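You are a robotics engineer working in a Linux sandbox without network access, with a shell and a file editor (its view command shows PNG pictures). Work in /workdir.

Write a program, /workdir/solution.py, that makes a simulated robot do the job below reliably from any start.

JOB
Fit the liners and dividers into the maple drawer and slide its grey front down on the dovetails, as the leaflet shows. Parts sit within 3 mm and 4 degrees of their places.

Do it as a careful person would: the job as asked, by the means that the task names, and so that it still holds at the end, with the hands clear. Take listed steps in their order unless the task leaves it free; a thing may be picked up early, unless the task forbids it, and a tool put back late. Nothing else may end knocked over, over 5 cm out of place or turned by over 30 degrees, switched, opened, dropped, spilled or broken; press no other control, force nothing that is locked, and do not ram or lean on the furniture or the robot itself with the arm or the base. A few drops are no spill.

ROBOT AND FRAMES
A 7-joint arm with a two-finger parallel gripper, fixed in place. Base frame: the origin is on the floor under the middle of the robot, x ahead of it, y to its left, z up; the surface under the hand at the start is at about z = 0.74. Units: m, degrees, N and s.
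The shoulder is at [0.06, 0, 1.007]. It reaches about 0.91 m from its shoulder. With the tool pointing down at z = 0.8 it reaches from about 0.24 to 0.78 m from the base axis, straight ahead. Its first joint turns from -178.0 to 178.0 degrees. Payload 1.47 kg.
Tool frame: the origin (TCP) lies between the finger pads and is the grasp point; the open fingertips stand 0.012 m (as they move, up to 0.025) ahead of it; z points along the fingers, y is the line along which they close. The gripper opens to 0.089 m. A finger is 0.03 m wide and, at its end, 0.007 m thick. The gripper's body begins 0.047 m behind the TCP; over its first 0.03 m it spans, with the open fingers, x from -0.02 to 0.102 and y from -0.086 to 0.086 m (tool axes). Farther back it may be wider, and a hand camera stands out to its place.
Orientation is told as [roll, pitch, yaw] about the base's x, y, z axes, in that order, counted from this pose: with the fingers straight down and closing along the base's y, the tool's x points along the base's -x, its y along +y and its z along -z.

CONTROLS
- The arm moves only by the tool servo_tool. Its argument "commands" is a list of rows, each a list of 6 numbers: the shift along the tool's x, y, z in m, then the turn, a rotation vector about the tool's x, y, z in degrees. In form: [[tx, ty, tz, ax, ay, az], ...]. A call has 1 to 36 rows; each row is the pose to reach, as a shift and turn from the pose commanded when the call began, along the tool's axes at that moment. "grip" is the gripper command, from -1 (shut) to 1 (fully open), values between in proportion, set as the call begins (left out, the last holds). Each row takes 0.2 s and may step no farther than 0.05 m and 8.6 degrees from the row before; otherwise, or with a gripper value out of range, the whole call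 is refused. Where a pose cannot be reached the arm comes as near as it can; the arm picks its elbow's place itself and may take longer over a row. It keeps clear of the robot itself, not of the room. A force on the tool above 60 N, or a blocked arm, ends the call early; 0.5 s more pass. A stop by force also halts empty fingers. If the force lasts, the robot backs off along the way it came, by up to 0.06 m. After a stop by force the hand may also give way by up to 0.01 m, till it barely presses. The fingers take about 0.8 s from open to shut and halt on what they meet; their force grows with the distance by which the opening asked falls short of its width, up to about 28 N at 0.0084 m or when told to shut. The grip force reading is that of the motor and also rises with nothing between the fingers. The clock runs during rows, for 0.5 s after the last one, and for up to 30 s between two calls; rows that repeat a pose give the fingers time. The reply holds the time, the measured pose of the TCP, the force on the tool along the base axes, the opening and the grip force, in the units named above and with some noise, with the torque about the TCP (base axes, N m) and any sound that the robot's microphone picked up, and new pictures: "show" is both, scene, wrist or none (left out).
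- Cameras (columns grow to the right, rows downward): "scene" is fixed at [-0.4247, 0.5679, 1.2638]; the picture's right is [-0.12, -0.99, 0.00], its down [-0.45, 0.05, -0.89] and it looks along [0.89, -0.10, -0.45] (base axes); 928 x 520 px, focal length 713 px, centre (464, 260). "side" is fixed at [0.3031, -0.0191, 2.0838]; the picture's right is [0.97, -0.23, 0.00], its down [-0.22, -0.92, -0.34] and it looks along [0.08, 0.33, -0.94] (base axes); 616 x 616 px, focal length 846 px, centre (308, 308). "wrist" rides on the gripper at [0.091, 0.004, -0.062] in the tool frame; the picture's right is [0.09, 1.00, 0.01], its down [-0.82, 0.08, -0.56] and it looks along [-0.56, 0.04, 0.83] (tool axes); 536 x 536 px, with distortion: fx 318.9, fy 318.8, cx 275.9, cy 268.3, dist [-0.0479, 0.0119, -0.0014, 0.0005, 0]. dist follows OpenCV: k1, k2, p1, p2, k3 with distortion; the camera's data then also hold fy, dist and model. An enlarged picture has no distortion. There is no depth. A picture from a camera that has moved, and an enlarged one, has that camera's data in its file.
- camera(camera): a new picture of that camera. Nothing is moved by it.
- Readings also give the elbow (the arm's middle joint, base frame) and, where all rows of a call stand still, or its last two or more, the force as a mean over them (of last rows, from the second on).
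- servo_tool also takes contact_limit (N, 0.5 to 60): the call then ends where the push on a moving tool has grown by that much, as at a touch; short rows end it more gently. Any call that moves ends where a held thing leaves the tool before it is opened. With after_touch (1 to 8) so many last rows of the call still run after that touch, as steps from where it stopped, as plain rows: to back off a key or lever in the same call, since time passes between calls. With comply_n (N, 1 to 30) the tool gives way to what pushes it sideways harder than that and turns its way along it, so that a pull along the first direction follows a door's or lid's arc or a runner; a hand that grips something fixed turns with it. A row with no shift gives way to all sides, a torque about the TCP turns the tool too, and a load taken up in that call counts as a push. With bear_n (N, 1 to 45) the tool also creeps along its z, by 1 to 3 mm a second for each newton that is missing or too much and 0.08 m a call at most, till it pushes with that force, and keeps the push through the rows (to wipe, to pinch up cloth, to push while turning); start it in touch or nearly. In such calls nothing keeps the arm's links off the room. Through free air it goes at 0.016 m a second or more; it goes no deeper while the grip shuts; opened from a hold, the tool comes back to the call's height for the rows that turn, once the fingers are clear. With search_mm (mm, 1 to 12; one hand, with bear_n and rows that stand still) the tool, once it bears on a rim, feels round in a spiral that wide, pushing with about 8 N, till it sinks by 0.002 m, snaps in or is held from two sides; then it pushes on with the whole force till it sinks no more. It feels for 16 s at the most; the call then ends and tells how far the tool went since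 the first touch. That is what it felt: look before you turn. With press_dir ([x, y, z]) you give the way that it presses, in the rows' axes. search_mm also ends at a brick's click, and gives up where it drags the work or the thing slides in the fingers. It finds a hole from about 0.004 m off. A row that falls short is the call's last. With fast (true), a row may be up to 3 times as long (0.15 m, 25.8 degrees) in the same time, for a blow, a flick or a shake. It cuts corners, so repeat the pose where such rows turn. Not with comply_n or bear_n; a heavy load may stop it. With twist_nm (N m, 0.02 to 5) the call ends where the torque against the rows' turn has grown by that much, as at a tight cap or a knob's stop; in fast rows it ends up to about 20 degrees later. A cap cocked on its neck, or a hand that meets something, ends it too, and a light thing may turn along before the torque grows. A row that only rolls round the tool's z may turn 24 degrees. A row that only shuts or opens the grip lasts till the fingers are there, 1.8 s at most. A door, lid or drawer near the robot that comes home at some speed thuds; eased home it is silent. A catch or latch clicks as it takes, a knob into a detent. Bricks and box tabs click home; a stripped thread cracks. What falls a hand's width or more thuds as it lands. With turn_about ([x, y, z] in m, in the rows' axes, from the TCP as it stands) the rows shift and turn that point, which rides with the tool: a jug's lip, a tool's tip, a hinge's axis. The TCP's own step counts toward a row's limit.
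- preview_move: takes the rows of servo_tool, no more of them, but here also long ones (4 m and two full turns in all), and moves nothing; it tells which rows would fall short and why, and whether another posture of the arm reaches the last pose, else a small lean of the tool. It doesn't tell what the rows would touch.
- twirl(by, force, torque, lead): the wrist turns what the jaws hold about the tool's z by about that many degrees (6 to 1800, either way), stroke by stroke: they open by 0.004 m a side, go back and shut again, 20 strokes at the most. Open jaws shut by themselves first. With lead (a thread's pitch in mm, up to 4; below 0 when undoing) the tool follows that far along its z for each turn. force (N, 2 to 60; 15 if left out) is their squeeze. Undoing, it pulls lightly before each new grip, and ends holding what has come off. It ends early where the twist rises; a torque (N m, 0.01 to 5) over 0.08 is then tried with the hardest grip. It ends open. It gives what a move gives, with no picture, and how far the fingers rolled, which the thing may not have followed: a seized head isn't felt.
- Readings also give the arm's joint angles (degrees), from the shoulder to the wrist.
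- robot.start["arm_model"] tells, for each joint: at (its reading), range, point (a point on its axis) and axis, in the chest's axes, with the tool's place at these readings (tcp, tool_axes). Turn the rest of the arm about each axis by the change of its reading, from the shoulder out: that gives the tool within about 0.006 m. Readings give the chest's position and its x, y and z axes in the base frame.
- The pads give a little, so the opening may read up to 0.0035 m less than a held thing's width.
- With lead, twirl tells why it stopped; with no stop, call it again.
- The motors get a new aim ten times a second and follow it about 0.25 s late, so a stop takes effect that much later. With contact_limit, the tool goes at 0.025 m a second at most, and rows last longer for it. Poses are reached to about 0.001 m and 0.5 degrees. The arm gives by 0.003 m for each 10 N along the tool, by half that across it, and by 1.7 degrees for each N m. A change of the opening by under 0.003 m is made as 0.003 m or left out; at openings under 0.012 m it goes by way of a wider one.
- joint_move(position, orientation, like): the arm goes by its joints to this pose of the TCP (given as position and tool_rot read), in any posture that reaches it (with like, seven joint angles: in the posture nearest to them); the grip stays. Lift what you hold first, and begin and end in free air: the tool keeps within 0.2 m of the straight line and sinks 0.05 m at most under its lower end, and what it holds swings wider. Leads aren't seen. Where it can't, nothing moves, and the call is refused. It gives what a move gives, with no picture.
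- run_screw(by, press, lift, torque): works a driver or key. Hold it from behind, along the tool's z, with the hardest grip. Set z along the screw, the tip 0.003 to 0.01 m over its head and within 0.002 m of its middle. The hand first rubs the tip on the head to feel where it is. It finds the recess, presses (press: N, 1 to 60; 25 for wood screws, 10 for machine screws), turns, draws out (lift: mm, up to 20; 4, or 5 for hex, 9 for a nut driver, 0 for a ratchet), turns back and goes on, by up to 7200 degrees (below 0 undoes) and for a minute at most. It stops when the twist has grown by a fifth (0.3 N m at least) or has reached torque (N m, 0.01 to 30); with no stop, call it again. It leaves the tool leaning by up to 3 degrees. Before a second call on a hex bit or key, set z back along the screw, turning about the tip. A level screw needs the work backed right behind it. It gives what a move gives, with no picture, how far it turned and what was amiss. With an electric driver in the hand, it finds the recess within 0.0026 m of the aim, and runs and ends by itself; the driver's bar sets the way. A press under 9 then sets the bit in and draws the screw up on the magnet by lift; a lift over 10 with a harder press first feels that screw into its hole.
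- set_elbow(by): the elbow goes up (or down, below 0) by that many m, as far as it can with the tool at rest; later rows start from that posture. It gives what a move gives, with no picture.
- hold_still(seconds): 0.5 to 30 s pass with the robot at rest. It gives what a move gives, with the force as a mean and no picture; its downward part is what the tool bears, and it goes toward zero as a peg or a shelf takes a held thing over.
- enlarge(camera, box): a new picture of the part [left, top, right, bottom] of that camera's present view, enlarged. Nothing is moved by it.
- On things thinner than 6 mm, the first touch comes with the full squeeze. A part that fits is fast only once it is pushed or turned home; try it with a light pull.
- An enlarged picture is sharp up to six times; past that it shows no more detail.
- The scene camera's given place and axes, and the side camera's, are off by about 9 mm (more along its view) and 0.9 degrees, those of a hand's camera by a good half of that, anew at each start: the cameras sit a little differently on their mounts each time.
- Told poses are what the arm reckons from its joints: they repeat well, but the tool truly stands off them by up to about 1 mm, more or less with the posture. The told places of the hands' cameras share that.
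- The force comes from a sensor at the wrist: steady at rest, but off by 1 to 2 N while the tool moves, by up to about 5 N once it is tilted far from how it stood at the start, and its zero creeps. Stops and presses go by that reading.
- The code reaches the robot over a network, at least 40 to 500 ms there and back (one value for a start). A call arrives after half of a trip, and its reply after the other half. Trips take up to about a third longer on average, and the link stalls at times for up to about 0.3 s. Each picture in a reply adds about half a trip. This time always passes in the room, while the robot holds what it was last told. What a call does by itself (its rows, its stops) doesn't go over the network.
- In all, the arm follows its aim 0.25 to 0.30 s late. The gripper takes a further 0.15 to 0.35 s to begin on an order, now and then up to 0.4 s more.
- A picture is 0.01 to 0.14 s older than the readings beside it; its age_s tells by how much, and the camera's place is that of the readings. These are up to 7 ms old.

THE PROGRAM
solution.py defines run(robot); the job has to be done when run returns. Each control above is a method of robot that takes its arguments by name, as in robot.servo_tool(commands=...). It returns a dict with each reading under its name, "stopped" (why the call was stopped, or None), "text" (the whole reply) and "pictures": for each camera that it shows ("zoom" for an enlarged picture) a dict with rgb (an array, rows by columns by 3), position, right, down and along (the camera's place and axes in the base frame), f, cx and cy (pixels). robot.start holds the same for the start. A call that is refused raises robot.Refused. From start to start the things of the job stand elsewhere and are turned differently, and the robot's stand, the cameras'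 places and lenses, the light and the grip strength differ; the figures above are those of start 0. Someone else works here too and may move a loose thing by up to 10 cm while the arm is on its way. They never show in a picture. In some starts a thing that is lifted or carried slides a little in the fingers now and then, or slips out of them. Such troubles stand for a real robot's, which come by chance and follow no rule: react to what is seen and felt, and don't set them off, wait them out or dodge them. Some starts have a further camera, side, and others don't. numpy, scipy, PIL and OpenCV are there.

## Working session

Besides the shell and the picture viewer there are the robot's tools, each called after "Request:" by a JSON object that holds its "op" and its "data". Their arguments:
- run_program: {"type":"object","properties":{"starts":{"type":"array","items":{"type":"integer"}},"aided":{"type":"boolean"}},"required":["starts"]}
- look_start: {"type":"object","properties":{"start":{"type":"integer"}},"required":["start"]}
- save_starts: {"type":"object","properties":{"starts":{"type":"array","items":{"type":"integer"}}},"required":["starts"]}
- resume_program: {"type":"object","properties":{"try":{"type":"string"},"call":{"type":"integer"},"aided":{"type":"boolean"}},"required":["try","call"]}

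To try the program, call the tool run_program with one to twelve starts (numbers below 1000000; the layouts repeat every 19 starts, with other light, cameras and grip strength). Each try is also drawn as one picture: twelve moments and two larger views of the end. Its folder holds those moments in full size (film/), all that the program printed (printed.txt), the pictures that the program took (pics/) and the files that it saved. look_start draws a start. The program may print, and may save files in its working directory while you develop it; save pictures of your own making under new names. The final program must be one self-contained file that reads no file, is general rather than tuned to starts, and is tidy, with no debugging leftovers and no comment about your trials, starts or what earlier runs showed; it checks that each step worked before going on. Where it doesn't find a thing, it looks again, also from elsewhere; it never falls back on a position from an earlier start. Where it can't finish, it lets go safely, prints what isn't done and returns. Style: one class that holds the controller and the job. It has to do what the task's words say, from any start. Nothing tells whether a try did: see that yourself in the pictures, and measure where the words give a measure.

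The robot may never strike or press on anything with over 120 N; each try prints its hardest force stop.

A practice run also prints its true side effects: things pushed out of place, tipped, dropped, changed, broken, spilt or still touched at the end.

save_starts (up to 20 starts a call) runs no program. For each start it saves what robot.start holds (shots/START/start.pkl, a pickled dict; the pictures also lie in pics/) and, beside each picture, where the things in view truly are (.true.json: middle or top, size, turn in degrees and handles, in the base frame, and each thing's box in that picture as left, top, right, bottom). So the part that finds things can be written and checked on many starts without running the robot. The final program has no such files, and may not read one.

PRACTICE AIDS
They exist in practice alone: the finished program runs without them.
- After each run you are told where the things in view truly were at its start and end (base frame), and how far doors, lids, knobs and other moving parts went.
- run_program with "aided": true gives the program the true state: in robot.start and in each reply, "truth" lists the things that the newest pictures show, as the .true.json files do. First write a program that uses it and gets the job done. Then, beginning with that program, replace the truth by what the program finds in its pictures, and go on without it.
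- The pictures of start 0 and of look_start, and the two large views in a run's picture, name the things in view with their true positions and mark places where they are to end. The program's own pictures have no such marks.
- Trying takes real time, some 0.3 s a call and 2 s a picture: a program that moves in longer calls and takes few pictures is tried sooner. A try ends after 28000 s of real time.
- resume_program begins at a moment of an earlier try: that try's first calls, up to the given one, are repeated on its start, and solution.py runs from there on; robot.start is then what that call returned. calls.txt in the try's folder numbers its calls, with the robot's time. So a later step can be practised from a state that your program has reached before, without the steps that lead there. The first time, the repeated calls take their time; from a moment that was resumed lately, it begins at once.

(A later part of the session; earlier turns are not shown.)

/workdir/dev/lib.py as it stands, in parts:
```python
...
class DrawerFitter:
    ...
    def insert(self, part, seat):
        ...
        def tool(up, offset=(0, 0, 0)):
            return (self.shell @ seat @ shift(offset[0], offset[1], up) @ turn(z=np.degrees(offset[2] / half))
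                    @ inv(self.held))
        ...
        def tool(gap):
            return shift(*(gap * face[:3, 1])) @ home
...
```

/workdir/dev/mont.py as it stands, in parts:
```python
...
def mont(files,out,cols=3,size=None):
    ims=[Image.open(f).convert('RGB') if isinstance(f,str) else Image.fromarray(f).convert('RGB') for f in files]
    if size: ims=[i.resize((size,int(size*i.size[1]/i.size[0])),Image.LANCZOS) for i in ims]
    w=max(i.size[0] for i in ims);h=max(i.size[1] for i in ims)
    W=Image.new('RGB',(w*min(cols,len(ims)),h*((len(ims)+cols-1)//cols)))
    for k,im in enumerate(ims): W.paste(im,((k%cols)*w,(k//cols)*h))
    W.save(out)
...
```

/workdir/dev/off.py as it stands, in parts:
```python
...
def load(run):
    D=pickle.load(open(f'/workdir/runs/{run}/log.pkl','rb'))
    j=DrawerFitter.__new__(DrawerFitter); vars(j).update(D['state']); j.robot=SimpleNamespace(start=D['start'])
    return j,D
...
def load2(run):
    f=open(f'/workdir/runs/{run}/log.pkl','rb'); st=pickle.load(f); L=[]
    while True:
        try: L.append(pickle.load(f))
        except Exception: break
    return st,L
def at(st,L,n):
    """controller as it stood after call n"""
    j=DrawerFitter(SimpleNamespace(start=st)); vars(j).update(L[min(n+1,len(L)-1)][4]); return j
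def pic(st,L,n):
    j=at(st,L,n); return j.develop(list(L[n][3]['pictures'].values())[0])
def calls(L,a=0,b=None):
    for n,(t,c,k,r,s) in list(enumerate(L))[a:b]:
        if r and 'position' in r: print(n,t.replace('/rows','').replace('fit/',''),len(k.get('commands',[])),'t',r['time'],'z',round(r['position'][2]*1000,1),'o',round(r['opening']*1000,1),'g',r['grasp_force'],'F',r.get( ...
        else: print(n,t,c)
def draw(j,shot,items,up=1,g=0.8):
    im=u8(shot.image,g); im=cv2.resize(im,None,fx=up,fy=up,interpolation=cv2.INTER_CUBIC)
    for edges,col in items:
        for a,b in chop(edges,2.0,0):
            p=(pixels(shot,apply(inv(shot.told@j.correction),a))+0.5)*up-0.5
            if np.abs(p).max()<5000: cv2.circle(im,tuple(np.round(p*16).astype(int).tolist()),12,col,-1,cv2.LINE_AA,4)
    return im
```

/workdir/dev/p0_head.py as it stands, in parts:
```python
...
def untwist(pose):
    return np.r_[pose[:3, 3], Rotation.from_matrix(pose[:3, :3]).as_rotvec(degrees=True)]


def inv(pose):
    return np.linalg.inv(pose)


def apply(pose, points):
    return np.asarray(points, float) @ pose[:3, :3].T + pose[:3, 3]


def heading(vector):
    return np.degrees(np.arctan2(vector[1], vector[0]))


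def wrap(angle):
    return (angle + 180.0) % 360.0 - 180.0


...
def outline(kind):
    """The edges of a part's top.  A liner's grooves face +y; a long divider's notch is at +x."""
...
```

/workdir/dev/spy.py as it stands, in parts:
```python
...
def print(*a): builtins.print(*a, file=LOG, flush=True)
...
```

```bash
cd /workdir; for s in 6 13 16; do echo "#### $s"; grep -v '^     z' runs/012_start$s/log.txt | grep -v '^    [a-z]' | tail -25 ; done
```

```text
#### 6
shell 0.48171239949241496 [413.75 -36.72 801.5    0.     0.   173.97] 1.0140000000000002
cal [0.6  0.5  0.52 0.46 0.53 0.46 0.56 0.49] [ -5.02   1.25   5.22  -0.1   -0.12   0.04 411.32 -30.61 801.7  174.1    1.01] 638 0.08711835571975983
dovetails [ 0.47 -0.01]
fronts [0.77 0.36 0.3  0.34] table [1.8  1.76 1.74 1.74 1.68 1.7  1.7  1.39 1.55 0.8  0.86 0.88]
handle [-0.26 -0.27 -0.81 -0.81 -0.3  -0.4 ]
handle []
call 43 t 78.4 real 211
== side liner [0. 0. 0.] from [ -6.82 199.62   0.43  -0.05]
 locate [ 0.38 -0.11  0.01] 0.57 1.0
 look [0.   0.2  0.02] 1.0
 shut 9.6 28.5 [ 0.18 -0.13  0.33  0.    0.04  0.  ] [-0.   -0.21  0.  ]
 end -48.35476880588243 -0.12 0.67 tool 0.01
 align [0.56 0.33 0.03] 1.0 9.6
  try 0.24 -0.32 -0.21 up 29.4 at -0.28 False 0.0
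   j.fit(*step)
    ~~~~~^^^^^^^
  File "solution.py", line 913, in fit
    ~~~~~~~~~~~^^^^^^^^^^^^^^^^^^^^^^^^^^^^^^^^^^^^^^^^^^^^^^^^^^^^
  File "solution.py", line 877, in insert
RuntimeError: lost

call 60 t 152.3
#### 13
 shut 18.5 27.8 [ 0.25 -0.28  0.28  0.04 -0.03 -0.04] [ 0.   -0.11  0.  ]
 end 0 0.0 0.0 tool -0.49
 align [-0.36 -0.07 -0.02] 1.0 18.5
  try -0.46 -0.63 0.26 up 62.0 at 0.32 True 18.5
  try 0.19 0.38 0.26 up 62.1 at -0.54 True 18.5
  try -1.23 0.34 0.26 up 62.2 at -1.86 True 18.5
  try -0.60 0.99 0.26 up 62.0 at -0.48 True 18.5
  try 0.35 0.26 0.26 up 62.2 at -0.80 True 18.5
  try 0.77 0.32 0.26 up 62.0 at -0.52 True 18.5
  try -0.32 1.03 -0.24 up 62.0 at -0.56 True 18.5
  try 0.43 0.20 -0.34 up 61.9 at 0.41 True 18.5
  try 0.91 0.84 -0.24 up 62.2 at -0.51 True 18.5
  try -0.23 -1.31 0.26 up 62.2 at -0.90 True 18.5
  try 2.00 0.63 -0.14 up 61.8 at -0.14 True 18.5
  try -2.79 0.77 -0.24 up 62.1 at -1.23 True 18.5
  try 1.16 -0.49 0.26 up 62.0 at -0.83 True 18.5
  try -2.47 -0.61 0.26 up 62.1 at -1.22 True 18.5
it(*step)
    ~~~~~^^^^^^^
  File "solution.py", line 913, in fit
    ~~~~~~~~~~~^^^^^^^^^^^^^^^^^^^^^^^^^^^^^^^^^^^^^^^^^^^^^^^^^^^^
  File "solution.py", line 885, in insert
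RuntimeError: blocked

call 483 t 1034.0
#### 16
 align [-0.08 -0.16  0.05] 1.0 10.1
  try 0.68 0.02 -0.22 up -0.7 at 0.22 True 10.1
inspect [0.01 0.19 0.  ] 1.0
call 304 t 652.7 real 838
== short divider [-0.29  0.19 -0.2 ] from [ 127.25 -323.11    0.2     0.13]
 locate [-0.33 -0.43 -0.  ] 0.57 1.0
 look [ 0.    0.54 -0.08] 0.83
 shut 10.1 27.6 [ 0.14  0.16  0.29 -0.02  0.03  0.01] [ 0.   -0.54  0.  ]
 end -49.406320031133724 0.02 0.67 tool -0.1
 align [0.31 0.38 0.01] 0.99 10.1
  try 0.49 0.34 -0.35 up -0.1 at 0.61 True 10.1
inspect [ 0.11  0.19 -0.05] 1.0
call 329 t 708.8 real 895
== short divider [-0.07 -0.05  0.77] from [  43.14 -323.3     0.3     0.14]
 locate [ 0.09 -0.56 -0.06] 0.52 1.0
 look [ 0.    0.55 -0.  ] 0.83
 shut 10.1 27.9 [-0.12 -0.06  0.18  0.   -0.05  0.  ] [ 0.   -0.55  0.  ]
 end -49.406320031133724 -0.61 0.5 tool 0.18
^^^^^^^^^^^^^^^^^^^^^^^^^^^^^^^^^^^^^^^^^^^^^^^^^^^
  File "solution.py", line 854, in insert
    ~~~~~~~~~~~^^^^^^^^^^^^^^^^^^
  File "solution.py", line 701, in travel
RuntimeError: the arm could not get there

call 340 t 732.4
```

```bash
cd /workdir; cat dev/util.py dev/moved.py dev/mont.py; python3 - <<'E'
import sys; sys.path.insert(0,'dev')
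from off import *
st,L=load2('012_start6')
calls(L,43)
for n,(t,c,k,r,s) in enumerate(L):
    if r and n>=56: print(n, r['text'][:600])
E
```

```text
import pickle,json,numpy as np,glob,os
def things(i):
    th={}
    for f in glob.glob(f'/workdir/shots/{i}/pics/000_*.true.json'):
        for t in json.load(open(f))['things']:
            th[(t['name'],tuple(t['centre']))]=t
    return list(th.values())
def start(i): return pickle.load(open(f'/workdir/shots/{i}/start.pkl','rb'))
import sys; sys.path.insert(0,'/workdir/dev')
from off import *
for r in sorted(glob.glob(f'/workdir/runs/{sys.argv[1]}*')):
    st,L=load2(r.split('/')[-1]); print(r.split('/')[-1]); K=[dict(t) for t in st['truth']]; last=0
    for n,l in enumerate(L):
        if l[3] and l[3].get('pictures') and 'position' in l[3]:
            for u in l[3]['truth']:
                c=[t for t in K if t['name']==u['name']]
                if not c or 'lead' in u['name']: continue
                t=min(c,key=lambda t:np.linalg.norm(np.array(t['centre'])-u['centre'])); d=1000*(np.array(u['centre'])-t['centre'])
                near=np.linalg.norm(np.array(u['centre'])-l[3]['position'])<0.075 and l[3]['opening']>0.003 and (abs(apply(inv(at(st,L,n).tool),1000*np.array(u['centre']))[1])<3 or 'front' in u['name'])
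                if not near and (np.linalg.norm(d)>2.5 or abs(wrap(u['yaw']-t['yaw']))>1.5):
                    print('  call',n,'t',l[3]['time'],u['name'],'moved',turn(z=t['yaw'])[:3,:3].T@d,wrap(u['yaw']-t['yaw']),u['foot_top_z'],'tool dist',round(np.linalg.norm(np.array(u['centre'])-l[3]['position']),3)); t.update(u)
import sys
from PIL import Image
def mont(files,out,cols=3,size=None):
    ims=[Image.open(f).convert('RGB') if isinstance(f,str) else Image.fromarray(f).convert('RGB') for f in files]
    if size: ims=[i.resize((size,int(size*i.size[1]/i.size[0])),Image.LANCZOS) for i in ims]
    w=max(i.size[0] for i in ims);h=max(i.size[1] for i in ims)
    W=Image.new('RGB',(w*min(cols,len(ims)),h*((len(ims)+cols-1)//cols)))
    for k,im in enumerate(ims): W.paste(im,((k%cols)*w,(k//cols)*h))
    W.save(out)
if __name__=='__main__':
    mont(sys.argv[4:],sys.argv[1],int(sys.argv[2]),int(sys.argv[3]) or None)
43 locate/go_to_see/swing 0 t 108.5 z 946.6 o 3.7 g 0.1 F [-0.3, -0.2, -0.3]  
44 locate/snap 2 t 109.7 z 946.6 o 3.7 g 0.1 F [-0.25, -0.07, -0.15]  
45 pick/travel/swing 0 t 113.0 z 941.6 o 3.7 g 0.1 F [-0.1, -0.1, 0.0]  
46 pick/travel/move 5 t 114.8 z 832.6 o 17.7 g 0.1 F [-0.2, 0.0, 0.1]  
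47 pick/snap 2 t 116.0 z 833.1 o 17.7 g 0.1 F [-0.14, 0.03, 0.07]  
48 pick/lower/move 15 t 120.0 z 791.2 o 17.7 g 0.1 F [0.0, -0.2, 0.1]  
49 pick/set_grip 2 t 121.8 z 791.3 o 9.6 g 28.0 F [-0.04, -0.17, 0.25]  
50 pick/snap 2 t 123.0 z 791.4 o 9.6 g 28.5 F [0.04, -0.1, 0.4]  
51 pick/move 16 t 127.2 z 846.4 o 9.6 g 27.7 F [0.2, -0.2, -0.5]  
52 pick/rise/move 5 t 129.0 z 941.8 o 9.6 g 28.7 F [-0.2, -0.2, -0.5]  
53 insert/travel/swing 0 t 132.3 z 941.8 o 9.6 g 27.7 F [0.1, 0.0, -0.3]  
54 insert/travel/move 4 t 133.9 z 875.2 o 9.6 g 28.0 F [-0.2, 0.0, -0.6]  
55 insert/snap 2 t 135.1 z 875.5 o 9.6 g 27.8 F [-0.17, 0.09, -0.58]  
56 insert/feel 3 t 136.7 z 873.3 o 9.6 g 28.1 F [-0.14, -0.02, -0.45]  
57 insert/lower/move 31 t 143.7 z 855.1 o 9.6 g 27.4 F [-0.2, 0.0, -0.5]  
58 insert/lower/move 26 t 149.7 z 840.1 o 9.6 g 28.0 F [0.3, -0.1, -0.3]  
59 insert/lower/move 31 t 152.3 z 824.6 o 0.0 g 23.4 F [-0.1, 0.1, 0.1] stopped in row 11: the held thing left the tool; the commanded pose is now the measured on 
60 rise/move 6 t 154.3 z 941.6 o 0.0 g 22.4 F [0.1, -0.1, 0.0]  
61 go_to_see/swing 0 t 155.9 z 940.1 o 0.0 g 22.9 F [0.1, 0.1, 0.5]  
62 snap 2 t 157.1 z 939.9 o 0.0 g 22.8 F [0.02, 0.01, 0.48]  
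56 time: 136.7
position: [0.5096, -0.0138, 0.8733]
tool_rot: [-0.1, 0.1, -96.1]
contact_force: [-0.1, 0.0, -0.5]
mean force: [-0.14, -0.02, -0.45]
ft_torque: [0.0, -0.02, 0.0]
opening: 0.0096
grasp_force: 28.1
joint angles: [0.3, 3.5, -2.2, 129.3, 0.4, 47.3, -86.0]
elbow: [0.1301, -0.0018, 1.296]
joints allow a turn about the tool's z of: [260.0, -90.0]
chest position: [0.0, 0.0001, 1.007]
chest axes: [[1.0, 0.0, 0.0], [0.0, 1.0, 0.0], [0.0, 0.0, 1.0]]
57 time: 143.7
position: [0.509, -0.0134, 0.8551]
tool_rot: [-0.1, 0.1, -96.1]
contact_force: [-0.2, 0.0, -0.5]
ft_torque: [0.01, -0.03, 0.0]
opening: 0.0096
grasp_force: 27.4
joint angles: [0.3, 5.4, -2.1, 130.5, 0.5, 44.3, -86.0]
elbow: [0.1401, -0.001, 1.294]
joints allow a turn about the tool's z of: [260.0, -90.0]
chest position: [0.0, 0.0001, 1.007]
chest axes: [[1.0, 0.0, 0.0], [0.0, 1.0, 0.0], [0.0, 0.0, 1.0]]
58 time: 149.7
position: [0.5091, -0.0136, 0.8401]
tool_rot: [-0.1, 0.1, -96.1]
contact_force: [0.3, -0.1, -0.3]
ft_torque: [0.0, 0.04, 0.0]
opening: 0.0096
grasp_force: 28.0
joint angles: [0.3, 7.1, -2.1, 131.3, 0.6, 41.8, -86.2]
elbow: [0.148, -0.002, 1.291]
joints allow a turn about the tool's z of: [260.0, -90.0]
chest position: [0.0, 0.0001, 1.007]
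chest axes: [[1.0, 0.0, 0.0], [0.0, 1.0, 0.0], [0.0, 0.0, 1.0]]
59 time: 152.3
position: [0.5096, -0.0137, 0.8246]
tool_rot: [-0.1, 0.1, -96.1]
contact_force: [-0.1, 0.1, 0.1]
ft_torque: [-0.03, -0.01, 0.0]
opening: 0.0
grasp_force: 23.4
joint angles: [0.2, 9.1, -2.0, 131.8, 0.7, 39.3, -86.2]
elbow: [0.1581, -0.0008, 1.288]
joints allow a turn about the tool's z of: [270.0, -90.0]
chest position: [0.0, 0.0001, 1.007]
chest axes: [[1.0, 0.0, 0.0], [0.0, 1.0, 0.0], [0.0, 0.0, 1.0]]
stopped in row 11: the held thing left the tool; the commanded pose is now the measured one
60 time: 154.3
position: [0.5088, -0.0137, 0.9416]
tool_rot: [-0.1, 0.1, -96.1]
contact_force: [0.1, -0.1, 0.0]
ft_torque: [0.0, 0.01, 0.0]
opening: 0.0
grasp_force: 22.4
joint angles: [0.1, -2.2, -1.9, 123.8, 0.0, 58.6, -85.7]
elbow: [0.1009, -0.002, 1.3018]
joints allow a turn about the tool's z of: [260.0, -90.0]
chest position: [0.0, 0.0001, 1.007]
chest axes: [[1.0, 0.0, 0.0], [0.0, 1.0, 0.0], [0.0, 0.0, 1.0]]
61 time: 155.9
position: [0.4958, -0.0699, 0.9401]
tool_rot: [0.0, 24.1, -101.6]
contact_force: [0.1, 0.1, 0.5]
ft_torque: [-0.06, 0.03, 0.01]
opening: 0.0
grasp_force: 22.9
joint angles: [-8.2, -1.2, -11.8, 124.6, 26.7, 63.0, -112.1]
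elbow: [0.1031, -0.0171, 1.3009]
chest position: [0.0, 0.0001, 1.007]
chest axes: [[1.0, -0.0001, 0.0], [0.0001, 1.0, 0.0], [0.0, 0.0, 1.0]]
62 time: 157.1
position: [0.4958, -0.0699, 0.9399]
tool_rot: [-0.1, 24.1, -101.6]
contact_force: [0.0, 0.0, 0.4]
mean force: [0.02, 0.01, 0.48]
ft_torque: [-0.05, 0.0, 0.0]
opening: 0.0
grasp_force: 22.8
joint angles: [-8.2, -1.2, -11.8, 124.6, 26.6, 63.0, -112.0]
elbow: [0.1031, -0.0171, 1.3009]
joints allow a turn about the tool's z of: [280.0, -60.0]
chest position: [0.0, 0.0001, 1.007]
chest axes: [[1.0, 0.0, 0.0], [0.0, 1.0, 0.0], [0.0, 0.0, 1.0]]
```

```bash
cd /workdir; ls runs/012_start6 runs/012_start6/film; python3 - <<'E'
import sys; sys.path.insert(0,'dev')
from off import *
st,L=load2('012_start16')
calls(L,329)
E
```

```text
runs/012_start6:
calls.txt
film
film.png
log.pkl
log.txt
pics
printed.txt
solution.py

runs/012_start6/film:
00_0s.png
01_10s.png
02_16s.png
03_28s.png
04_45s.png
05_59s.png
06_65s.png
07_79s.png
08_115s.png
09_129s.png
10_137s.png
11_157s.png
329 locate/go_to_see/swing 0 t 712.4 z 946.3 o 15.8 g 0.1 F [1.4, -0.1, -0.6]  
330 locate/snap 2 t 714.2 z 946.3 o 15.8 g 0.0 F [1.37, -0.19, -0.6]  
331 pick/travel/swing 0 t 716.7 z 940.3 o 15.8 g 0.0 F [0.8, 0.2, -0.6]  
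332 pick/travel/move 5 t 718.4 z 835.9 o 18.7 g 0.0 F [1.2, -0.1, -0.7]  
333 pick/snap 2 t 719.4 z 836.2 o 18.7 g 0.1 F [1.19, -0.12, -0.65]  
334 pick/lower/move 15 t 723.1 z 794.0 o 18.7 g 0.0 F [1.1, -0.2, -0.6]  
335 pick/set_grip 2 t 724.5 z 794.1 o 10.1 g 28.5 F [1.08, -0.21, -0.5]  
336 pick/snap 2 t 725.5 z 794.1 o 10.1 g 27.9 F [1.07, -0.18, -0.47]  
337 pick/move 16 t 729.4 z 849.9 o 10.1 g 28.2 F [1.3, -0.2, -1.0]  
338 pick/rise/move 5 t 731.1 z 940.3 o 10.1 g 28.0 F [1.2, -0.1, -0.8]  
339 insert/travel/swing 0 t 732.4 z 946.4 o 0.0 g 22.8 F [6.5, 7.5, 1.1] the held thing left the tool; the commanded pose is now the measured one 
340 go_to_see/swing 0 t 734.5 z 940.6 o 0.0 g 23.3 F [1.3, -0.2, -1.2]  
341 snap 2 t 735.5 z 940.4 o 0.0 g 22.8 F [1.28, -0.29, -1.24]  
```

```bash
cd /workdir; cat > dev/slips.py <<'E'
import sys; sys.path.insert(0,'/workdir/dev')
from off import *
for r in sorted(glob.glob('/workdir/runs/'+sys.argv[1]+'*')):
    try: st,L=load2(r.split('/')[-1])
    except Exception as e: continue
    if not L or len(L[0])!=5: continue
    picks=0; hold=False; out=[]; T=0
    for n,(t,c,k,rep,s) in enumerate(L):
        if not rep or 'position' not in rep: continue
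        h=rep['grasp_force']>12 and rep['opening']>0.006
        p=np.array(rep['position'])*1000
        if h and not hold: picks+=1; t0=rep['time']; p0=p; path=0; last=p
        if hold: path+=np.linalg.norm(p-last); last=p
        if hold and not h: T+=rep['time']-t0
        if 'left the tool' in (rep['stopped'] or '') or (hold and rep['opening']<0.002):
            out.append('pick %d call %d %s dt %.1f path %.0f dz %.0f'%(picks,n,t.replace('/rows','').replace('fit/',''),rep['time']-t0,path,p[2]-p0[2]))
        hold=h
    print(r.split('/')[-1],'picks',picks,'held %.0f s'%T,out)
E
python3 dev/slips.py 0
```

```text
009_start11 picks 1 held 0 s []
009_start13 picks 2 held 5 s ['pick 1 call 54 pick/move dt 4.7 path 123 dz 123']
009_start16 picks 2 held 3 s ['pick 1 call 53 pick/move dt 3.1 path 29 dz 29']
010_start0 picks 10 held 239 s []
010_start1 picks 12 held 288 s []
010_start11 picks 12 held 313 s []
010_start13 picks 12 held 291 s []
010_start16 picks 12 held 264 s ['pick 1 call 18 move dt 18.7 path 582 dz 54', 'pick 7 call 134 rows dt 3.3 path 31 dz 30']
010_start2 picks 12 held 301 s []
010_start3 picks 11 held 262 s ['pick 1 call 18 move dt 21.0 path 894 dz 72', 'pick 5 call 91 move dt 3.4 path 31 dz 31']
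010_start4 picks 9 held 189 s ['pick 5 call 91 move dt 2.5 path 30 dz 30']
011_start1 picks 13 held 675 s []
011_start11 picks 13 held 676 s []
011_start2 picks 8 held 339 s []
012_start0 picks 13 held 506 s []
012_start12 picks 11 held 512 s ['pick 8 call 389 pick/rise/move dt 6.9 path 149 dz 149', 'pick 10 call 426 pick/move dt 4.6 path 48 dz 48']
012_start13 picks 13 held 512 s []
012_start16 picks 10 held 371 s ['pick 10 call 339 insert/travel/swing dt 7.9 path 314 dz 152']
012_start18 picks 13 held 564 s []
012_start3 picks 10 held 432 s []
012_start4 picks 11 held 303 s ['pick 2 call 83 pick/rise/move dt 6.4 path 150 dz 150', 'pick 7 call 217 pick/move dt 4.8 path 55 dz 55']
012_start5 picks 11 held 386 s []
012_start6 picks 1 held 31 s ['pick 1 call 59 insert/lower/move dt 30.5 path 440 dz 33']
012_start7 picks 13 held 586 s []
012_start8 picks 13 held 827 s []
012_start9 picks 12 held 631 s []
```

```bash
cd /workdir; python3 - <<'E'
import sys; sys.path.insert(0,'dev')
from off import *
ims=[]
for r in ('012_start6','012_start16'):
    st,L=load2(r); ims.append(list(L[-1][3]['pictures'].values())[0]['rgb'])
    for t in L[-1][3]['truth']: print(r,t['name'],t['centre'],t['yaw'],t['foot_top_z'],t.get('size'))
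print(L[-1][3]['truth'][0])
st,L=load2('012_start12')
for n,l in enumerate(L):
    if l[0].endswith('locate/snap/rows'): last=n
ims.append(list(L[last][3]['pictures'].values())[0]['rgb'])
for t in L[last][3]['truth']: print(t['name'],t['centre'],t['yaw'],t['foot_top_z'],t.get('size'))
mont(ims,'/tmp/a.png',3)
E
```

```text
012_start6 open drawer shell [0.412, -0.026, 0.771] 174.0 [0.74, 0.802] [0.269, 0.249, 0.062]
012_start6 grey drawer front [0.504, 0.334, 0.796] 169.0 [0.745, 0.847] [0.295, 0.046, 0.102]
012_start6 side liner [0.507, -0.04, 0.773] 84.0 [0.749, 0.798] [0.216, 0.01, 0.048]
012_start6 end liner [0.492, 0.275, 0.77] -11.0 [0.745, 0.794] [0.218, 0.01, 0.048]
012_start6 side liner [0.484, 0.237, 0.77] 169.0 [0.745, 0.794] [0.216, 0.01, 0.048]
012_start6 end liner [0.374, -0.311, 0.77] -11.0 [0.745, 0.794] [0.218, 0.01, 0.048]
012_start6 long divider [0.397, -0.197, 0.77] -11.0 [0.745, 0.794] [0.202, 0.01, 0.048]
012_start6 long divider [0.389, -0.235, 0.77] -11.0 [0.745, 0.794] [0.202, 0.01, 0.048]
012_start6 long divider [0.382, -0.273, 0.77] -11.0 [0.745, 0.794] [0.202, 0.01, 0.048]
012_start6 cross divider [0.477, 0.199, 0.77] 169.0 [0.745, 0.794] [0.223, 0.01, 0.048]
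012_start6 short divider [0.244, -0.334, 0.77] -11.0 [0.745, 0.794] [0.052, 0.01, 0.048]
012_start6 short divider [0.324, -0.35, 0.77] -11.0 [0.745, 0.794] [0.052, 0.01, 0.048]
012_start6 short divider [0.405, -0.367, 0.77] -11.0 [0.745, 0.794] [0.052, 0.01, 0.048]
012_start6 short divider [0.497, -0.385, 0.77] -13.0 [0.745, 0.794] [0.052, 0.01, 0.048]
012_start6 drawer leaflet [0.679, -0.031, 0.872] -102.0 [0.739, 1.005] [0.42, 0.193, 0.265]
012_start6 black lead plug [0.325, -0.417, 0.745] -79.0 [0.739, 0.751] [0.012, 0.012, 0.046]
012_start16 open drawer shell [0.418, -0.03, 0.768] 171.0 [0.736, 0.8] [0.276, 0.255, 0.063]
012_start16 grey drawer front [0.532, 0.336, 0.794] 167.0 [0.742, 0.847] [0.302, 0.047, 0.104]
012_start16 side liner [0.533, -0.053, 0.771] 81.0 [0.746, 0.796] [0.221, 0.01, 0.05]
012_start16 end liner [0.401, -0.139, 0.771] -9.0 [0.746, 0.796] [0.223, 0.01, 0.05]
012_start16 side liner [0.302, -0.016, 0.771] -99.0 [0.746, 0.796] [0.221, 0.01, 0.05]
012_start16 end liner [0.434, 0.071, 0.771] 171.0 [0.746, 0.796] [0.223, 0.01, 0.05]
012_start16 long divider [0.36, -0.025, 0.771] -99.0 [0.746, 0.796] [0.207, 0.01, 0.05]
012_start16 long divider [0.475, -0.043, 0.771] -99.0 [0.746, 0.796] [0.207, 0.01, 0.05]
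012_start16 long divider [0.418, -0.034, 0.771] -99.0 [0.746, 0.796] [0.207, 0.01, 0.05]
012_start16 cross divider [0.409, -0.085, 0.771] 171.0 [0.746, 0.796] [0.229, 0.01, 0.05]
012_start16 short divider [0.246, -0.326, 0.767] -13.0 [0.742, 0.792] [0.054, 0.01, 0.05]
012_start16 short divider [0.328, -0.346, 0.767] -13.0 [0.742, 0.792] [0.054, 0.01, 0.05]
012_start16 short divider [0.413, -0.314, 0.747] -107.0 [0.742, 0.752] [0.054, 0.01, 0.05]
012_start16 short divider [0.505, -0.048, 0.771] -10.0 [0.746, 0.796] [0.054, 0.01, 0.05]
012_start16 black lead plug [0.339, -0.479, 0.742] -109.0 [0.736, 0.748] [0.012, 0.012, 0.046]
012_start16 drawer leaflet [0.701, -0.051, 0.869] -103.0 [0.736, 1.002] [0.42, 0.193, 0.265]
{'name': 'open drawer shell', 'centre': [0.418, -0.03, 0.768], 'size': [0.276, 0.255, 0.063], 'yaw': 171.0, 'tilt': 0, 'foot_top_z': [0.736, 0.8]}
open drawer shell [0.4, 0.119, 0.766] -77.0 [0.734, 0.798] [0.277, 0.256, 0.064]
grey drawer front [0.33, 0.482, 0.793] -166.0 [0.74, 0.845] [0.303, 0.047, 0.105]
side liner [0.43, 0.005, 0.769] 13.0 [0.744, 0.794] [0.222, 0.01, 0.05]
end liner [0.3, 0.096, 0.769] -77.0 [0.744, 0.794] [0.224, 0.01, 0.05]
side liner [0.378, 0.234, 0.769] -167.0 [0.744, 0.794] [0.222, 0.01, 0.05]
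end liner [0.508, 0.144, 0.769] 103.0 [0.744, 0.794] [0.224, 0.01, 0.05]
long divider [0.391, 0.177, 0.769] 13.0 [0.744, 0.794] [0.208, 0.01, 0.05]
long divider [0.404, 0.12, 0.769] 13.0 [0.744, 0.794] [0.208, 0.01, 0.05]
long divider [0.417, 0.063, 0.769] 13.0 [0.744, 0.794] [0.208, 0.01, 0.05]
cross divider [0.454, 0.131, 0.769] 103.0 [0.744, 0.794] [0.229, 0.01, 0.05]
short divider [0.382, -0.238, 0.765] 14.0 [0.74, 0.79] [0.054, 0.01, 0.05]
short divider [0.464, -0.217, 0.765] 14.0 [0.74, 0.79] [0.054, 0.01, 0.05]
short divider [0.546, -0.196, 0.765] 14.0 [0.74, 0.79] [0.054, 0.01, 0.05]
short divider [0.633, -0.174, 0.765] 12.0 [0.74, 0.79] [0.054, 0.01, 0.05]
black lead plug [0.535, -0.321, 0.74] -88.0 [0.734, 0.746] [0.012, 0.012, 0.046]
black lead plug [0.572, -0.401, 0.74] -64.0 [0.734, 0.746] [0.012, 0.012, 0.046]
```

View /tmp/a.png

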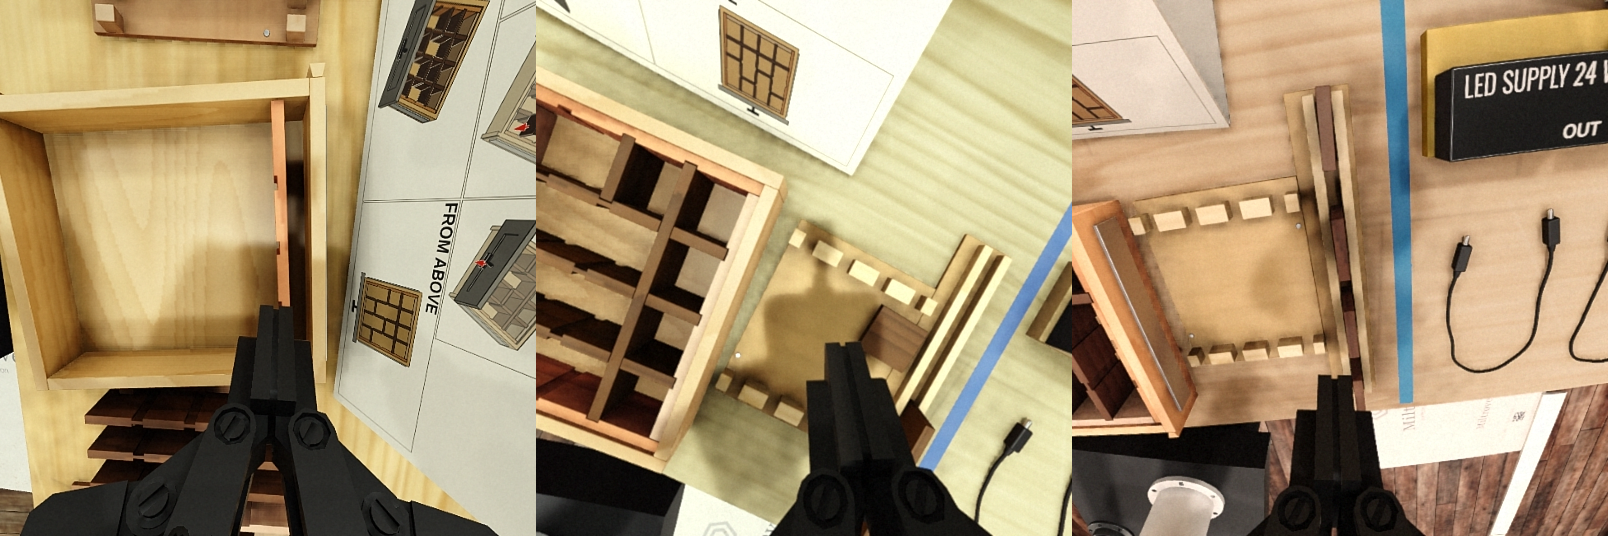

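```bash
cd /workdir; python3 - <<'E'
import sys; sys.path.insert(0,'dev')
from off import *
st,L=load2('012_start12')
calls(L,383,392);calls(L,424,446)
for n in range(427,446):
    r=L[n][3]
    if r.get('pictures'):
        for t in r['truth']:
            if t['name']=='short divider' and np.linalg.norm(np.array(t['centre'])-r['position'])<0.08: print(n,t)
st,L=load2('012_start4')
calls(L,79,86)
E
```

```text
383 pick/travel/move 5 t 800.6 z 828.8 o 18.9 g 0.0 F [0.2, 0.2, 0.1]  
384 pick/snap 2 t 801.8 z 829.1 o 18.9 g 0.0 F [0.23, 0.08, -0.07]  
385 pick/lower/move 15 t 805.8 z 787.1 o 18.9 g 0.1 F [0.2, 0.2, -0.1]  
386 pick/set_grip 2 t 807.6 z 787.3 o 10.0 g 27.3 F [0.29, 0.23, 0.12]  
387 pick/snap 2 t 808.8 z 787.2 o 10.0 g 27.0 F [0.29, 0.22, 0.29]  
388 pick/move 16 t 813.0 z 842.1 o 10.0 g 26.5 F [0.3, 0.0, -0.9]  
389 pick/rise/move 5 t 814.5 z 936.5 o 0.0 g 21.2 F [0.3, 0.1, -0.3] stopped in row 5: the held thing left the tool; the commanded pose is now the measured one 
390 locate/go_to_see/swing 0 t 817.3 z 960.6 o 0.0 g 21.7 F [0.4, 0.1, -0.3]  
391 locate/snap 2 t 818.5 z 960.6 o 0.0 g 21.4 F [0.42, 0.12, -0.18]  
424 pick/set_grip 2 t 899.4 z 792.1 o 10.0 g 26.5 F [0.24, -0.04, 0.02]  
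425 pick/snap 2 t 900.6 z 792.1 o 10.0 g 27.4 F [0.29, -0.08, 0.1]  
426 pick/move 16 t 904.0 z 840.1 o 0.0 g 21.7 F [0.4, 0.0, -0.3] stopped in row 14: the held thing left the tool; the commanded pose is now the measured on 
427 locate/rise/move 5 t 906.2 z 937.5 o 0.0 g 22.0 F [0.2, 0.0, -0.1]  
428 locate/go_to_see/swing 0 t 907.8 z 959.9 o 0.0 g 21.8 F [0.3, 0.1, -0.3]  
429 locate/snap 2 t 909.0 z 960.0 o 0.0 g 21.6 F [0.34, 0.12, -0.13]  
430 pick/travel/swing 0 t 911.4 z 937.6 o 0.0 g 21.5 F [0.1, 0.1, -0.1]  
431 pick/travel/move 5 t 914.1 z 833.7 o 18.0 g 0.2 F [0.0, 0.0, 0.0]  
432 pick/snap 2 t 915.3 z 833.6 o 18.0 g 0.0 F [0.17, -0.04, -0.02]  
433 pick/lower/move 15 t 919.2 z 792.2 o 18.0 g 0.0 F [0.3, 0.1, -0.1]  
434 pick/set_grip 2 t 920.8 z 792.2 o 10.0 g 27.0 F [0.32, 0.02, -0.03]  
435 pick/snap 2 t 922.0 z 792.2 o 10.0 g 26.9 F [0.33, -0.07, -0.04]  
436 pick/move 16 t 926.1 z 847.6 o 10.0 g 27.4 F [0.2, -0.2, -0.5]  
437 pick/rise/move 5 t 927.9 z 937.3 o 10.0 g 27.2 F [0.3, 0.0, -0.2]  
438 insert/travel/swing 0 t 929.9 z 937.4 o 10.0 g 27.3 F [0.3, 0.2, -0.1]  
439 insert/travel/move 4 t 931.5 z 873.5 o 10.0 g 27.1 F [0.2, 0.1, 0.0]  
440 insert/snap 2 t 932.8 z 873.8 o 10.0 g 27.0 F [0.32, 0.06, -0.05]  
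441 insert/feel 3 t 934.3 z 871.6 o 10.0 g 27.3 F [0.27, 0.05, -0.05]  
442 insert/lower/move 31 t 941.3 z 853.4 o 10.0 g 27.1 F [0.2, 0.1, -0.1]  
443 insert/lower/move 26 t 943.6 z 850.3 o 10.0 g 26.5 F [0.4, -0.2, 0.0] stopped in row 8: the force on the tool changed by as much as was asked; the commanded pos 
444 insert/lower/feel 3 t 945.0 z 850.5 o 10.0 g 26.8 F [0.27, -0.1, 0.0]  
445 insert/lower/feel 3 t 946.4 z 849.7 o 10.0 g 27.1 F [0.87, -0.84, 0.25]  
432 {'name': 'short divider', 'centre': [0.633, -0.174, 0.765], 'size': [0.054, 0.01, 0.05], 'yaw': 12.0, 'tilt': 0, 'foot_top_z': [0.74, 0.79]}
435 {'name': 'short divider', 'centre': [0.633, -0.173, 0.765], 'size': [0.054, 0.01, 0.05], 'yaw': 13.0, 'tilt': 0, 'foot_top_z': [0.74, 0.79]}
440 {'name': 'short divider', 'centre': [0.383, 0.206, 0.839], 'size': [0.054, 0.01, 0.05], 'yaw': 105.0, 'tilt': 1, 'foot_top_z': [0.814, 0.865]}
79 pick/lower/move 15 t 175.4 z 793.5 o 17.6 g 0.1 F [0.0, -0.1, 0.0]  
80 pick/set_grip 2 t 177.0 z 794.5 o 9.6 g 27.7 F [-0.03, -0.04, 0.01]  
81 pick/snap 2 t 178.0 z 794.5 o 9.6 g 28.0 F [0.03, -0.08, 0.14]  
82 pick/move 16 t 181.9 z 850.0 o 9.6 g 27.8 F [0.2, -0.1, -0.7]  
83 pick/rise/move 5 t 183.4 z 944.8 o 0.0 g 22.9 F [-0.2, 0.0, -0.1] stopped in row 5: the held thing left the tool; the commanded pose is now the measured one 
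84 locate/go_to_see/swing 0 t 185.4 z 931.8 o 0.0 g 23.2 F [0.2, 0.1, -0.3]  
85 locate/snap 2 t 186.4 z 931.8 o 0.0 g 22.9 F [0.23, 0.15, -0.14]  
```

```bash
cd /workdir; cat > dev/inhand.py <<'E'
import sys; sys.path.insert(0,'/workdir/dev')
from off import *
for r in sorted(glob.glob('/workdir/runs/'+sys.argv[1]+'*')):
    st,L=load2(r.split('/')[-1]); print(r.split('/')[-1])
    for n,(t,c,k,rep,s) in enumerate(L):
        if rep and rep.get('pictures') and 'position' in rep and 'insert' in t and s['held'] is not None:
            j=at(st,L,n); P=j.tool@j.held
            T=min(rep['truth'],key=lambda u:np.linalg.norm(np.array(u['centre'])*1000-apply(P,[0,0,-30])))
            if not any(w in T['name'] for w in sys.argv[2:]): continue
            c=np.array([0,-13.6,-50.6])*j.scale if 'front' in T['name'] else np.array([0,0,-24*j.scale])
            print('  ',n,T['name'],'err',apply(inv(P),np.array(T['centre'])*1000)-c,'yaw',round(wrap(2*(T['yaw']-heading(P[:3,0])))/2,1),'tilt',T['tilt'],'lean',round(np.degrees(np.arccos(-j.tool[2,2]))))
E
python3 dev/inhand.py 012 short front
```

```text
012_start0
   294 short divider err [-0.15  0.9   0.65] yaw -0.5 tilt 0 lean 0
   319 short divider err [ 0.05 -0.47  0.05] yaw 1.1 tilt 0 lean 0
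   344 short divider err [1.36 0.69 0.85] yaw 0.2 tilt 0 lean 0
   371 short divider err [ 1.08  1.3  -0.05] yaw -0.4 tilt 0 lean 10
   396 grey drawer front err [-0.91  0.56  1.23] yaw -0.5 tilt 1 lean 10
012_start12
   440 short divider err [ 0.96  0.61 -7.99] yaw 2.1 tilt 1 lean 0
012_start13
   305 short divider err [ 0.77 -1.17  0.21] yaw -0.1 tilt 0 lean 0
   330 short divider err [ 0.76  0.   -0.09] yaw -0.1 tilt 0 lean 0
   355 short divider err [ 0.53 -0.18  0.81] yaw 0.4 tilt 0 lean 0
   380 short divider err [ 0.87 -2.08 -6.49] yaw 0.3 tilt 0 lean 0
   441 grey drawer front err [-5.39  1.02  0.32] yaw 0.4 tilt 0 lean 0
012_start16
   316 short divider err [ 0.87 -1.04 -0.1 ] yaw -0.3 tilt 0 lean 0
012_start18
   285 short divider err [ 0.08 -0.84 -0.4 ] yaw -1.4 tilt 0 lean 0
   319 short divider err [-0.65 -1.11 -0.5 ] yaw 1.8 tilt 0 lean 0
   350 short divider err [-0.44 -0.3   0.1 ] yaw -1.9 tilt 0 lean 0
   417 short divider err [ 0.55 -1.23  0.5 ] yaw -0.6 tilt 0 lean 0
   442 grey drawer front err [0.38 1.48 0.22] yaw 0.4 tilt 0 lean 0
012_start3
   333 short divider err [ 0.84 -0.56  0.64] yaw -0.9 tilt 0 lean 0
   379 short divider err [20.19 -0.49  0.91] yaw -0.0 tilt 0 lean 0
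012_start4
   309 short divider err [18.92  0.36 -1.68] yaw 0.2 tilt 4 lean 0
012_start5
   292 short divider err [0.13 0.91 0.57] yaw 0.8 tilt 0 lean 0
   321 short divider err [-0.06 -0.32  0.77] yaw 0.0 tilt 0 lean 0
   351 short divider err [20.71 -0.73 -0.09] yaw -0.2 tilt 0 lean 0
012_start6
012_start7
   320 short divider err [ 0.12 -1.08 -0.52] yaw -0.7 tilt 0 lean 0
   346 short divider err [ 0.31 -0.78 -0.33] yaw 0.1 tilt 0 lean 0
   385 short divider err [-0.3  -0.5  -0.13] yaw -0.3 tilt 0 lean 0
   420 short divider err [ 0.6  -0.94  0.47] yaw 0.0 tilt 0 lean 0
   450 grey drawer front err [-1.75 -0.06  0.94] yaw -0.6 tilt 0 lean 0
012_start8
   307 short divider err [-0.01  1.4   0.79] yaw 0.0 tilt 0 lean 0
   361 short divider err [0.58 1.23 0.89] yaw 0.3 tilt 0 lean 0
   436 short divider err [0.61 1.15 1.79] yaw -0.3 tilt 0 lean 0
   499 short divider err [0.29 1.65 1.49] yaw -0.2 tilt 0 lean 0
   582 grey drawer front err [-0.22  0.86  0.26] yaw -0.0 tilt 0 lean 20
012_start9
   412 short divider err [0.51 0.4  0.89] yaw -0.3 tilt 0 lean 0
   442 short divider err [0.98 0.33 0.69] yaw -0.4 tilt 0 lean 0
   477 short divider err [ 0.7  -0.04  1.09] yaw -0.1 tilt 0 lean 0
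   517 short divider err [1.05 1.99 0.59] yaw -4.6 tilt 0 lean 0
```

```bash
cd /workdir; grep -A3 '== front' runs/012_start13/log.txt; python3 - <<'E'
import sys; sys.path.insert(0,'dev')
from off import *
ims=[]
for r,tag,kind in (('012_start3','locate','short divider'),('012_start4','locate','short divider'),('012_start5','locate','short divider'),('012_start13','locate','front'),('012_start9','pick','short divider'),('012_start9','insert','short divider')):
    st,L=load2(r)
    ns=[n for n,l in enumerate(L) if l[0].endswith(tag+'/snap/rows')]
    n=ns[-1] if tag!='pick' else ns[-2]
    j=at(st,L,n); s=pic(st,L,n)
    ims.append(draw(j,s,[(apply(p.pose,outline(p.kind)*j.scale),(0,255,0)) for p in j.parts if p.kind==kind and p.seat is None]))
mont(ims,'/tmp/a.png',3)
E
```

```text
== front [0. 0. 0.] from [  35.66  325.86   53.35 -179.78]
 locate [5.73 0.05 0.07] 0.5 0.96
 look [ 0.   -0.11 -0.05] 1.0
     z 0.0 0 [ 0.03  0.2  -0.08] [ 0.02  0.04 -0.01]
```

View /tmp/a.png

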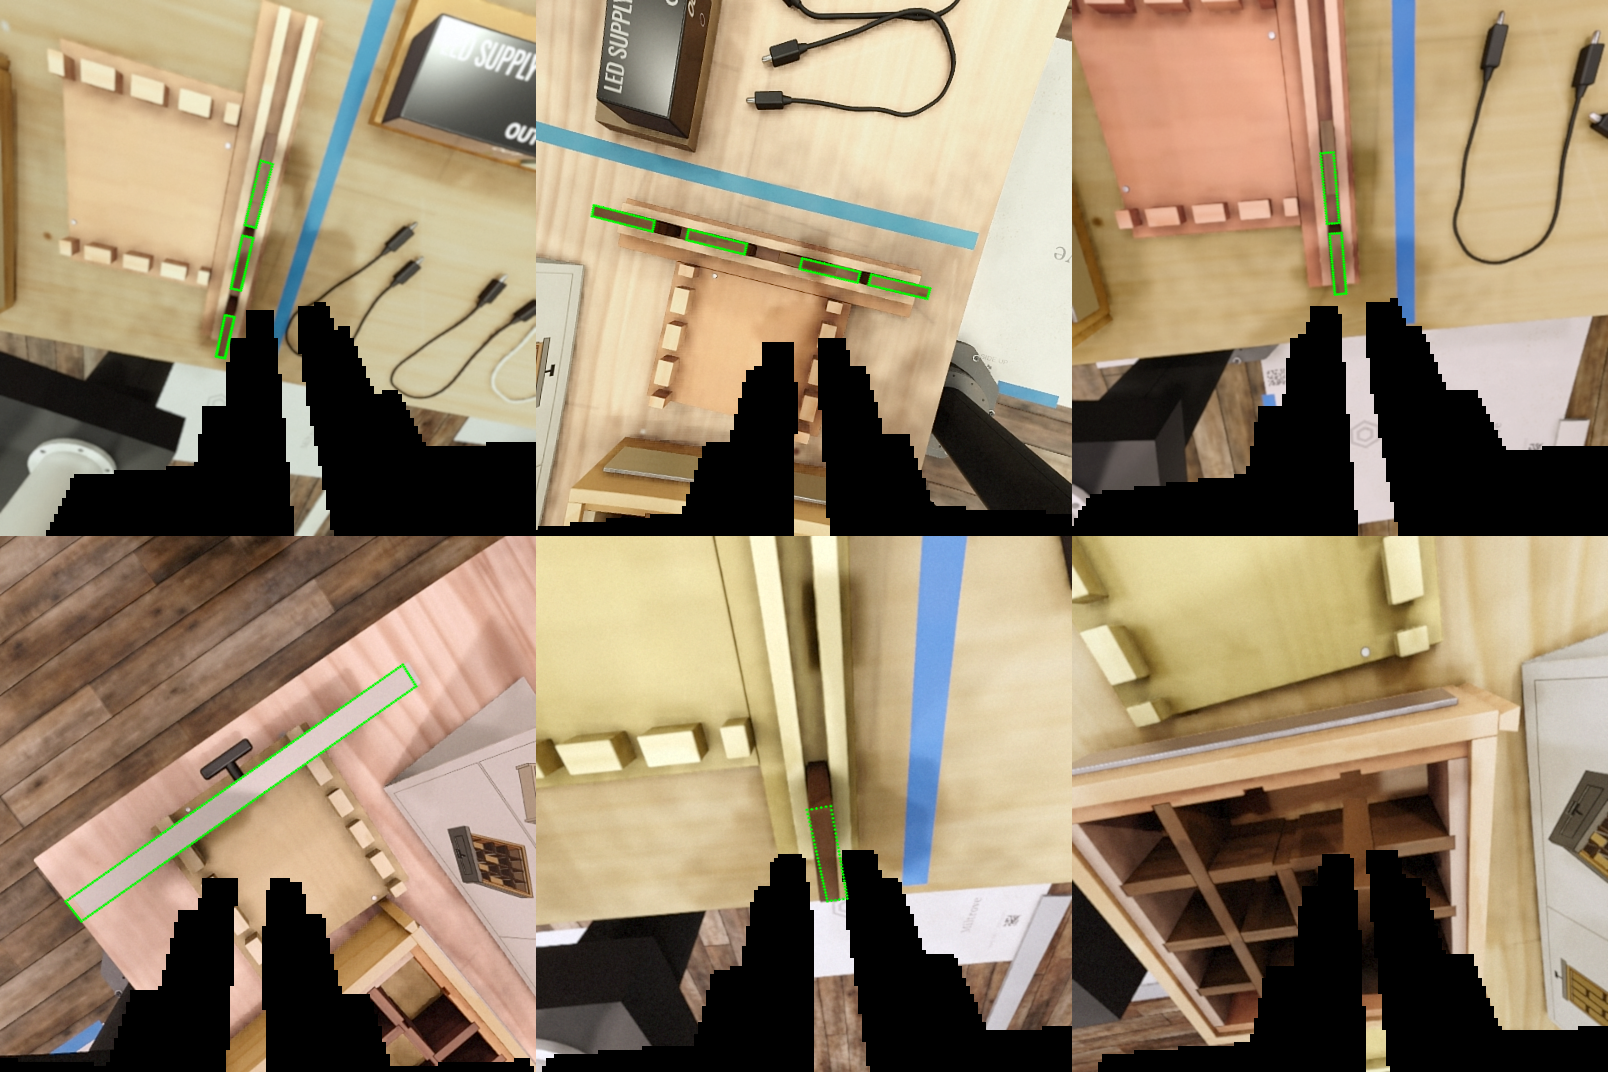

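```bash
cd /workdir; cat runs/012_start16/printed.txt | tail -5; python3 - <<'E'
import sys; sys.path.insert(0,'dev')
from off import *
print(cv2.__version__, hasattr(cv2,'createLineSegmentDetector'))
for s in (0,3,4,5,6,7,8,9,12,13,16,18):
    f=open(f'runs/012_start{s}/log.pkl','rb'); st=pickle.load(f); L=[pickle.load(f) for _ in range(50)]
    n=[i for i,l in enumerate(L) if l[4]['parts']][0]
    S=L[n][4]; B=S['bench']
    P=sorted([(untwist(inv(B)@p.pose)[[0,1,2]],wrap(2*heading((inv(B)@p.pose)[:3,0]))/2,p.kind[0]) for p in S['parts']],key=lambda a:(round(a[0][1]/20),a[0][0]))
    print(s,'scale %.3f'%S['scale'],'shell yaw %.0f'%heading((inv(B)@S['shell'])[:3,0]),' '.join('%s(%.0f %.0f %.1f)'%(k,p[0],p[1],y) for p,y,k in P))
E
```

```text
4.12.0 True
0 scale 1.027 shell yaw -81 s(-137 -358 -0.3) s(-59 -358 -2.7) s(31 -359 -0.4) s(115 -360 -0.5) l(-11 -309 -0.4) s(-11 -270 -0.4) e(2 -229 -0.3) l(-10 -191 -0.5) s(-6 171 -0.4) c(-6 211 -0.4) e(-5 250 -0.4) l(-5 290 -0.4) f(-5 337 -0.4)
3 scale 0.998 shell yaw 84 s(-108 -367 -0.2) s(-26 -367 -0.2) s(55 -368 -0.5) s(133 -369 2.0) e(14 -320 -0.4) c(15 -281 -0.4) l(15 -243 -0.4) e(15 -205 -0.4) l(19 162 -0.4) l(20 201 -0.4) s(20 239 -0.4) s(20 278 -0.4) f(21 323 -0.4)
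4 scale 0.995 shell yaw -85 s(-128 -352 0.2) s(-46 -353 -0.1) s(35 -352 -0.2) s(117 -353 -0.3) c(-6 -305 -0.1) l(-6 -266 -0.1) l(-6 -228 -0.0) l(-6 -189 -0.0) s(-4 178 -0.1) s(-4 216 -0.1) e(-4 254 -0.1) e(-4 293 -0.1) f(3 339 0.2)
5 scale 0.965 shell yaw -92 s(-103 -339 0.1) s(-23 -339 -0.1) s(55 -339 -0.0) s(129 -339 -1.0) c(15 -292 -0.1) l(15 -255 -0.0) l(15 -218 -0.0) l(16 -181 0.0) s(17 191 -0.0) s(17 229 -0.0) e(17 266 -0.0) e(17 303 -0.0) f(17 347 -0.1)
6 scale 1.007 shell yaw -174 s(-129 -330 0.0) s(-47 -331 0.1) s(36 -331 0.2) s(129 -330 -2.1) e(-6 -282 -0.0) l(-6 -243 -0.0) l(-6 -204 -0.0) l(-6 -166 0.0) s(-7 200 -0.1) c(-7 238 -0.1) s(-7 277 -0.0) e(-7 316 -0.0) f(-6 362 0.0)
7 scale 0.991 shell yaw -102 s(-156 -336 0.1) s(-75 -336 -0.2) s(5 -336 -0.3) s(80 -338 -1.1) c(-35 -289 -0.2) l(-35 -251 -0.2) l(-35 -212 -0.2) l(-35 -174 -0.2) s(-33 193 -0.3) s(-33 232 -0.2) e(-33 270 -0.2) e(-33 308 -0.2) f(-33 353 -0.2)
8 scale 0.987 shell yaw 12 s(-145 -363 0.2) s(-64 -363 -0.2) s(25 -363 -0.6) s(97 -363 -0.4) c(-24 -315 -0.2) l(-24 -277 -0.2) l(-24 -239 -0.2) l(-24 -201 -0.2) s(-22 168 -0.3) e(-21 206 -0.2) e(-21 243 -0.2) s(-21 281 -0.2) f(59 370 0.1)
9 scale 1.029 shell yaw 87 s(-125 -360 0.2) s(-40 -360 -0.1) s(44 -360 -0.0) s(128 -361 -0.4) e(1 -311 -0.2) c(1 -271 -0.2) l(2 -232 -0.2) e(2 -192 -0.2) l(2 170 -0.2) s(2 209 -0.2) l(2 249 -0.2) s(2 288 -0.2) f(2 336 -0.1)
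12 scale 1.034 shell yaw -92 s(-136 -340 -0.3) s(-52 -341 -0.5) s(33 -341 -0.3) s(117 -342 -0.4) c(-10 -291 -0.4) l(-9 -251 -0.4) l(-9 -212 -0.4) l(-9 -172 -0.4) s(-6 189 -0.4) e(-6 229 -0.4) s(-5 269 -0.4) e(-5 309 -0.4) f(-5 356 -0.5)
13 scale 1.004 shell yaw -174 s(-98 -366 0.0) s(-16 -366 -0.2) s(66 -366 0.1) s(148 -366 -0.3) l(24 -318 -0.1) s(25 -279 -0.1) l(25 -241 -0.1) s(25 -202 -0.1) e(27 163 -0.1) l(26 202 -0.1) e(27 241 -0.1) c(24 280 0.1) f(36 326 0.2)
16 scale 1.029 shell yaw -176 s(-125 -324 0.5) s(-41 -323 0.0) s(43 -323 0.1) s(127 -323 0.1) e(0 -274 0.1) l(0 -234 0.1) s(0 -195 0.1) s(-0 -155 0.0) l(-1 206 0.2) e(6 244 0.0) l(-2 285 0.1) c(-2 325 0.1) f(-2 372 0.1)
18 scale 1.000 shell yaw -177 s(-121 -334 -0.3) s(-47 -336 0.8) s(43 -336 -0.4) s(119 -336 -2.5) c(2 -287 -0.4) e(2 -249 -0.4) l(3 -210 -0.4) l(3 -171 -0.4) s(5 195 -0.4) s(5 233 -0.4) e(5 272 -0.4) l(5 310 -0.4) f(6 356 -0.4)
```

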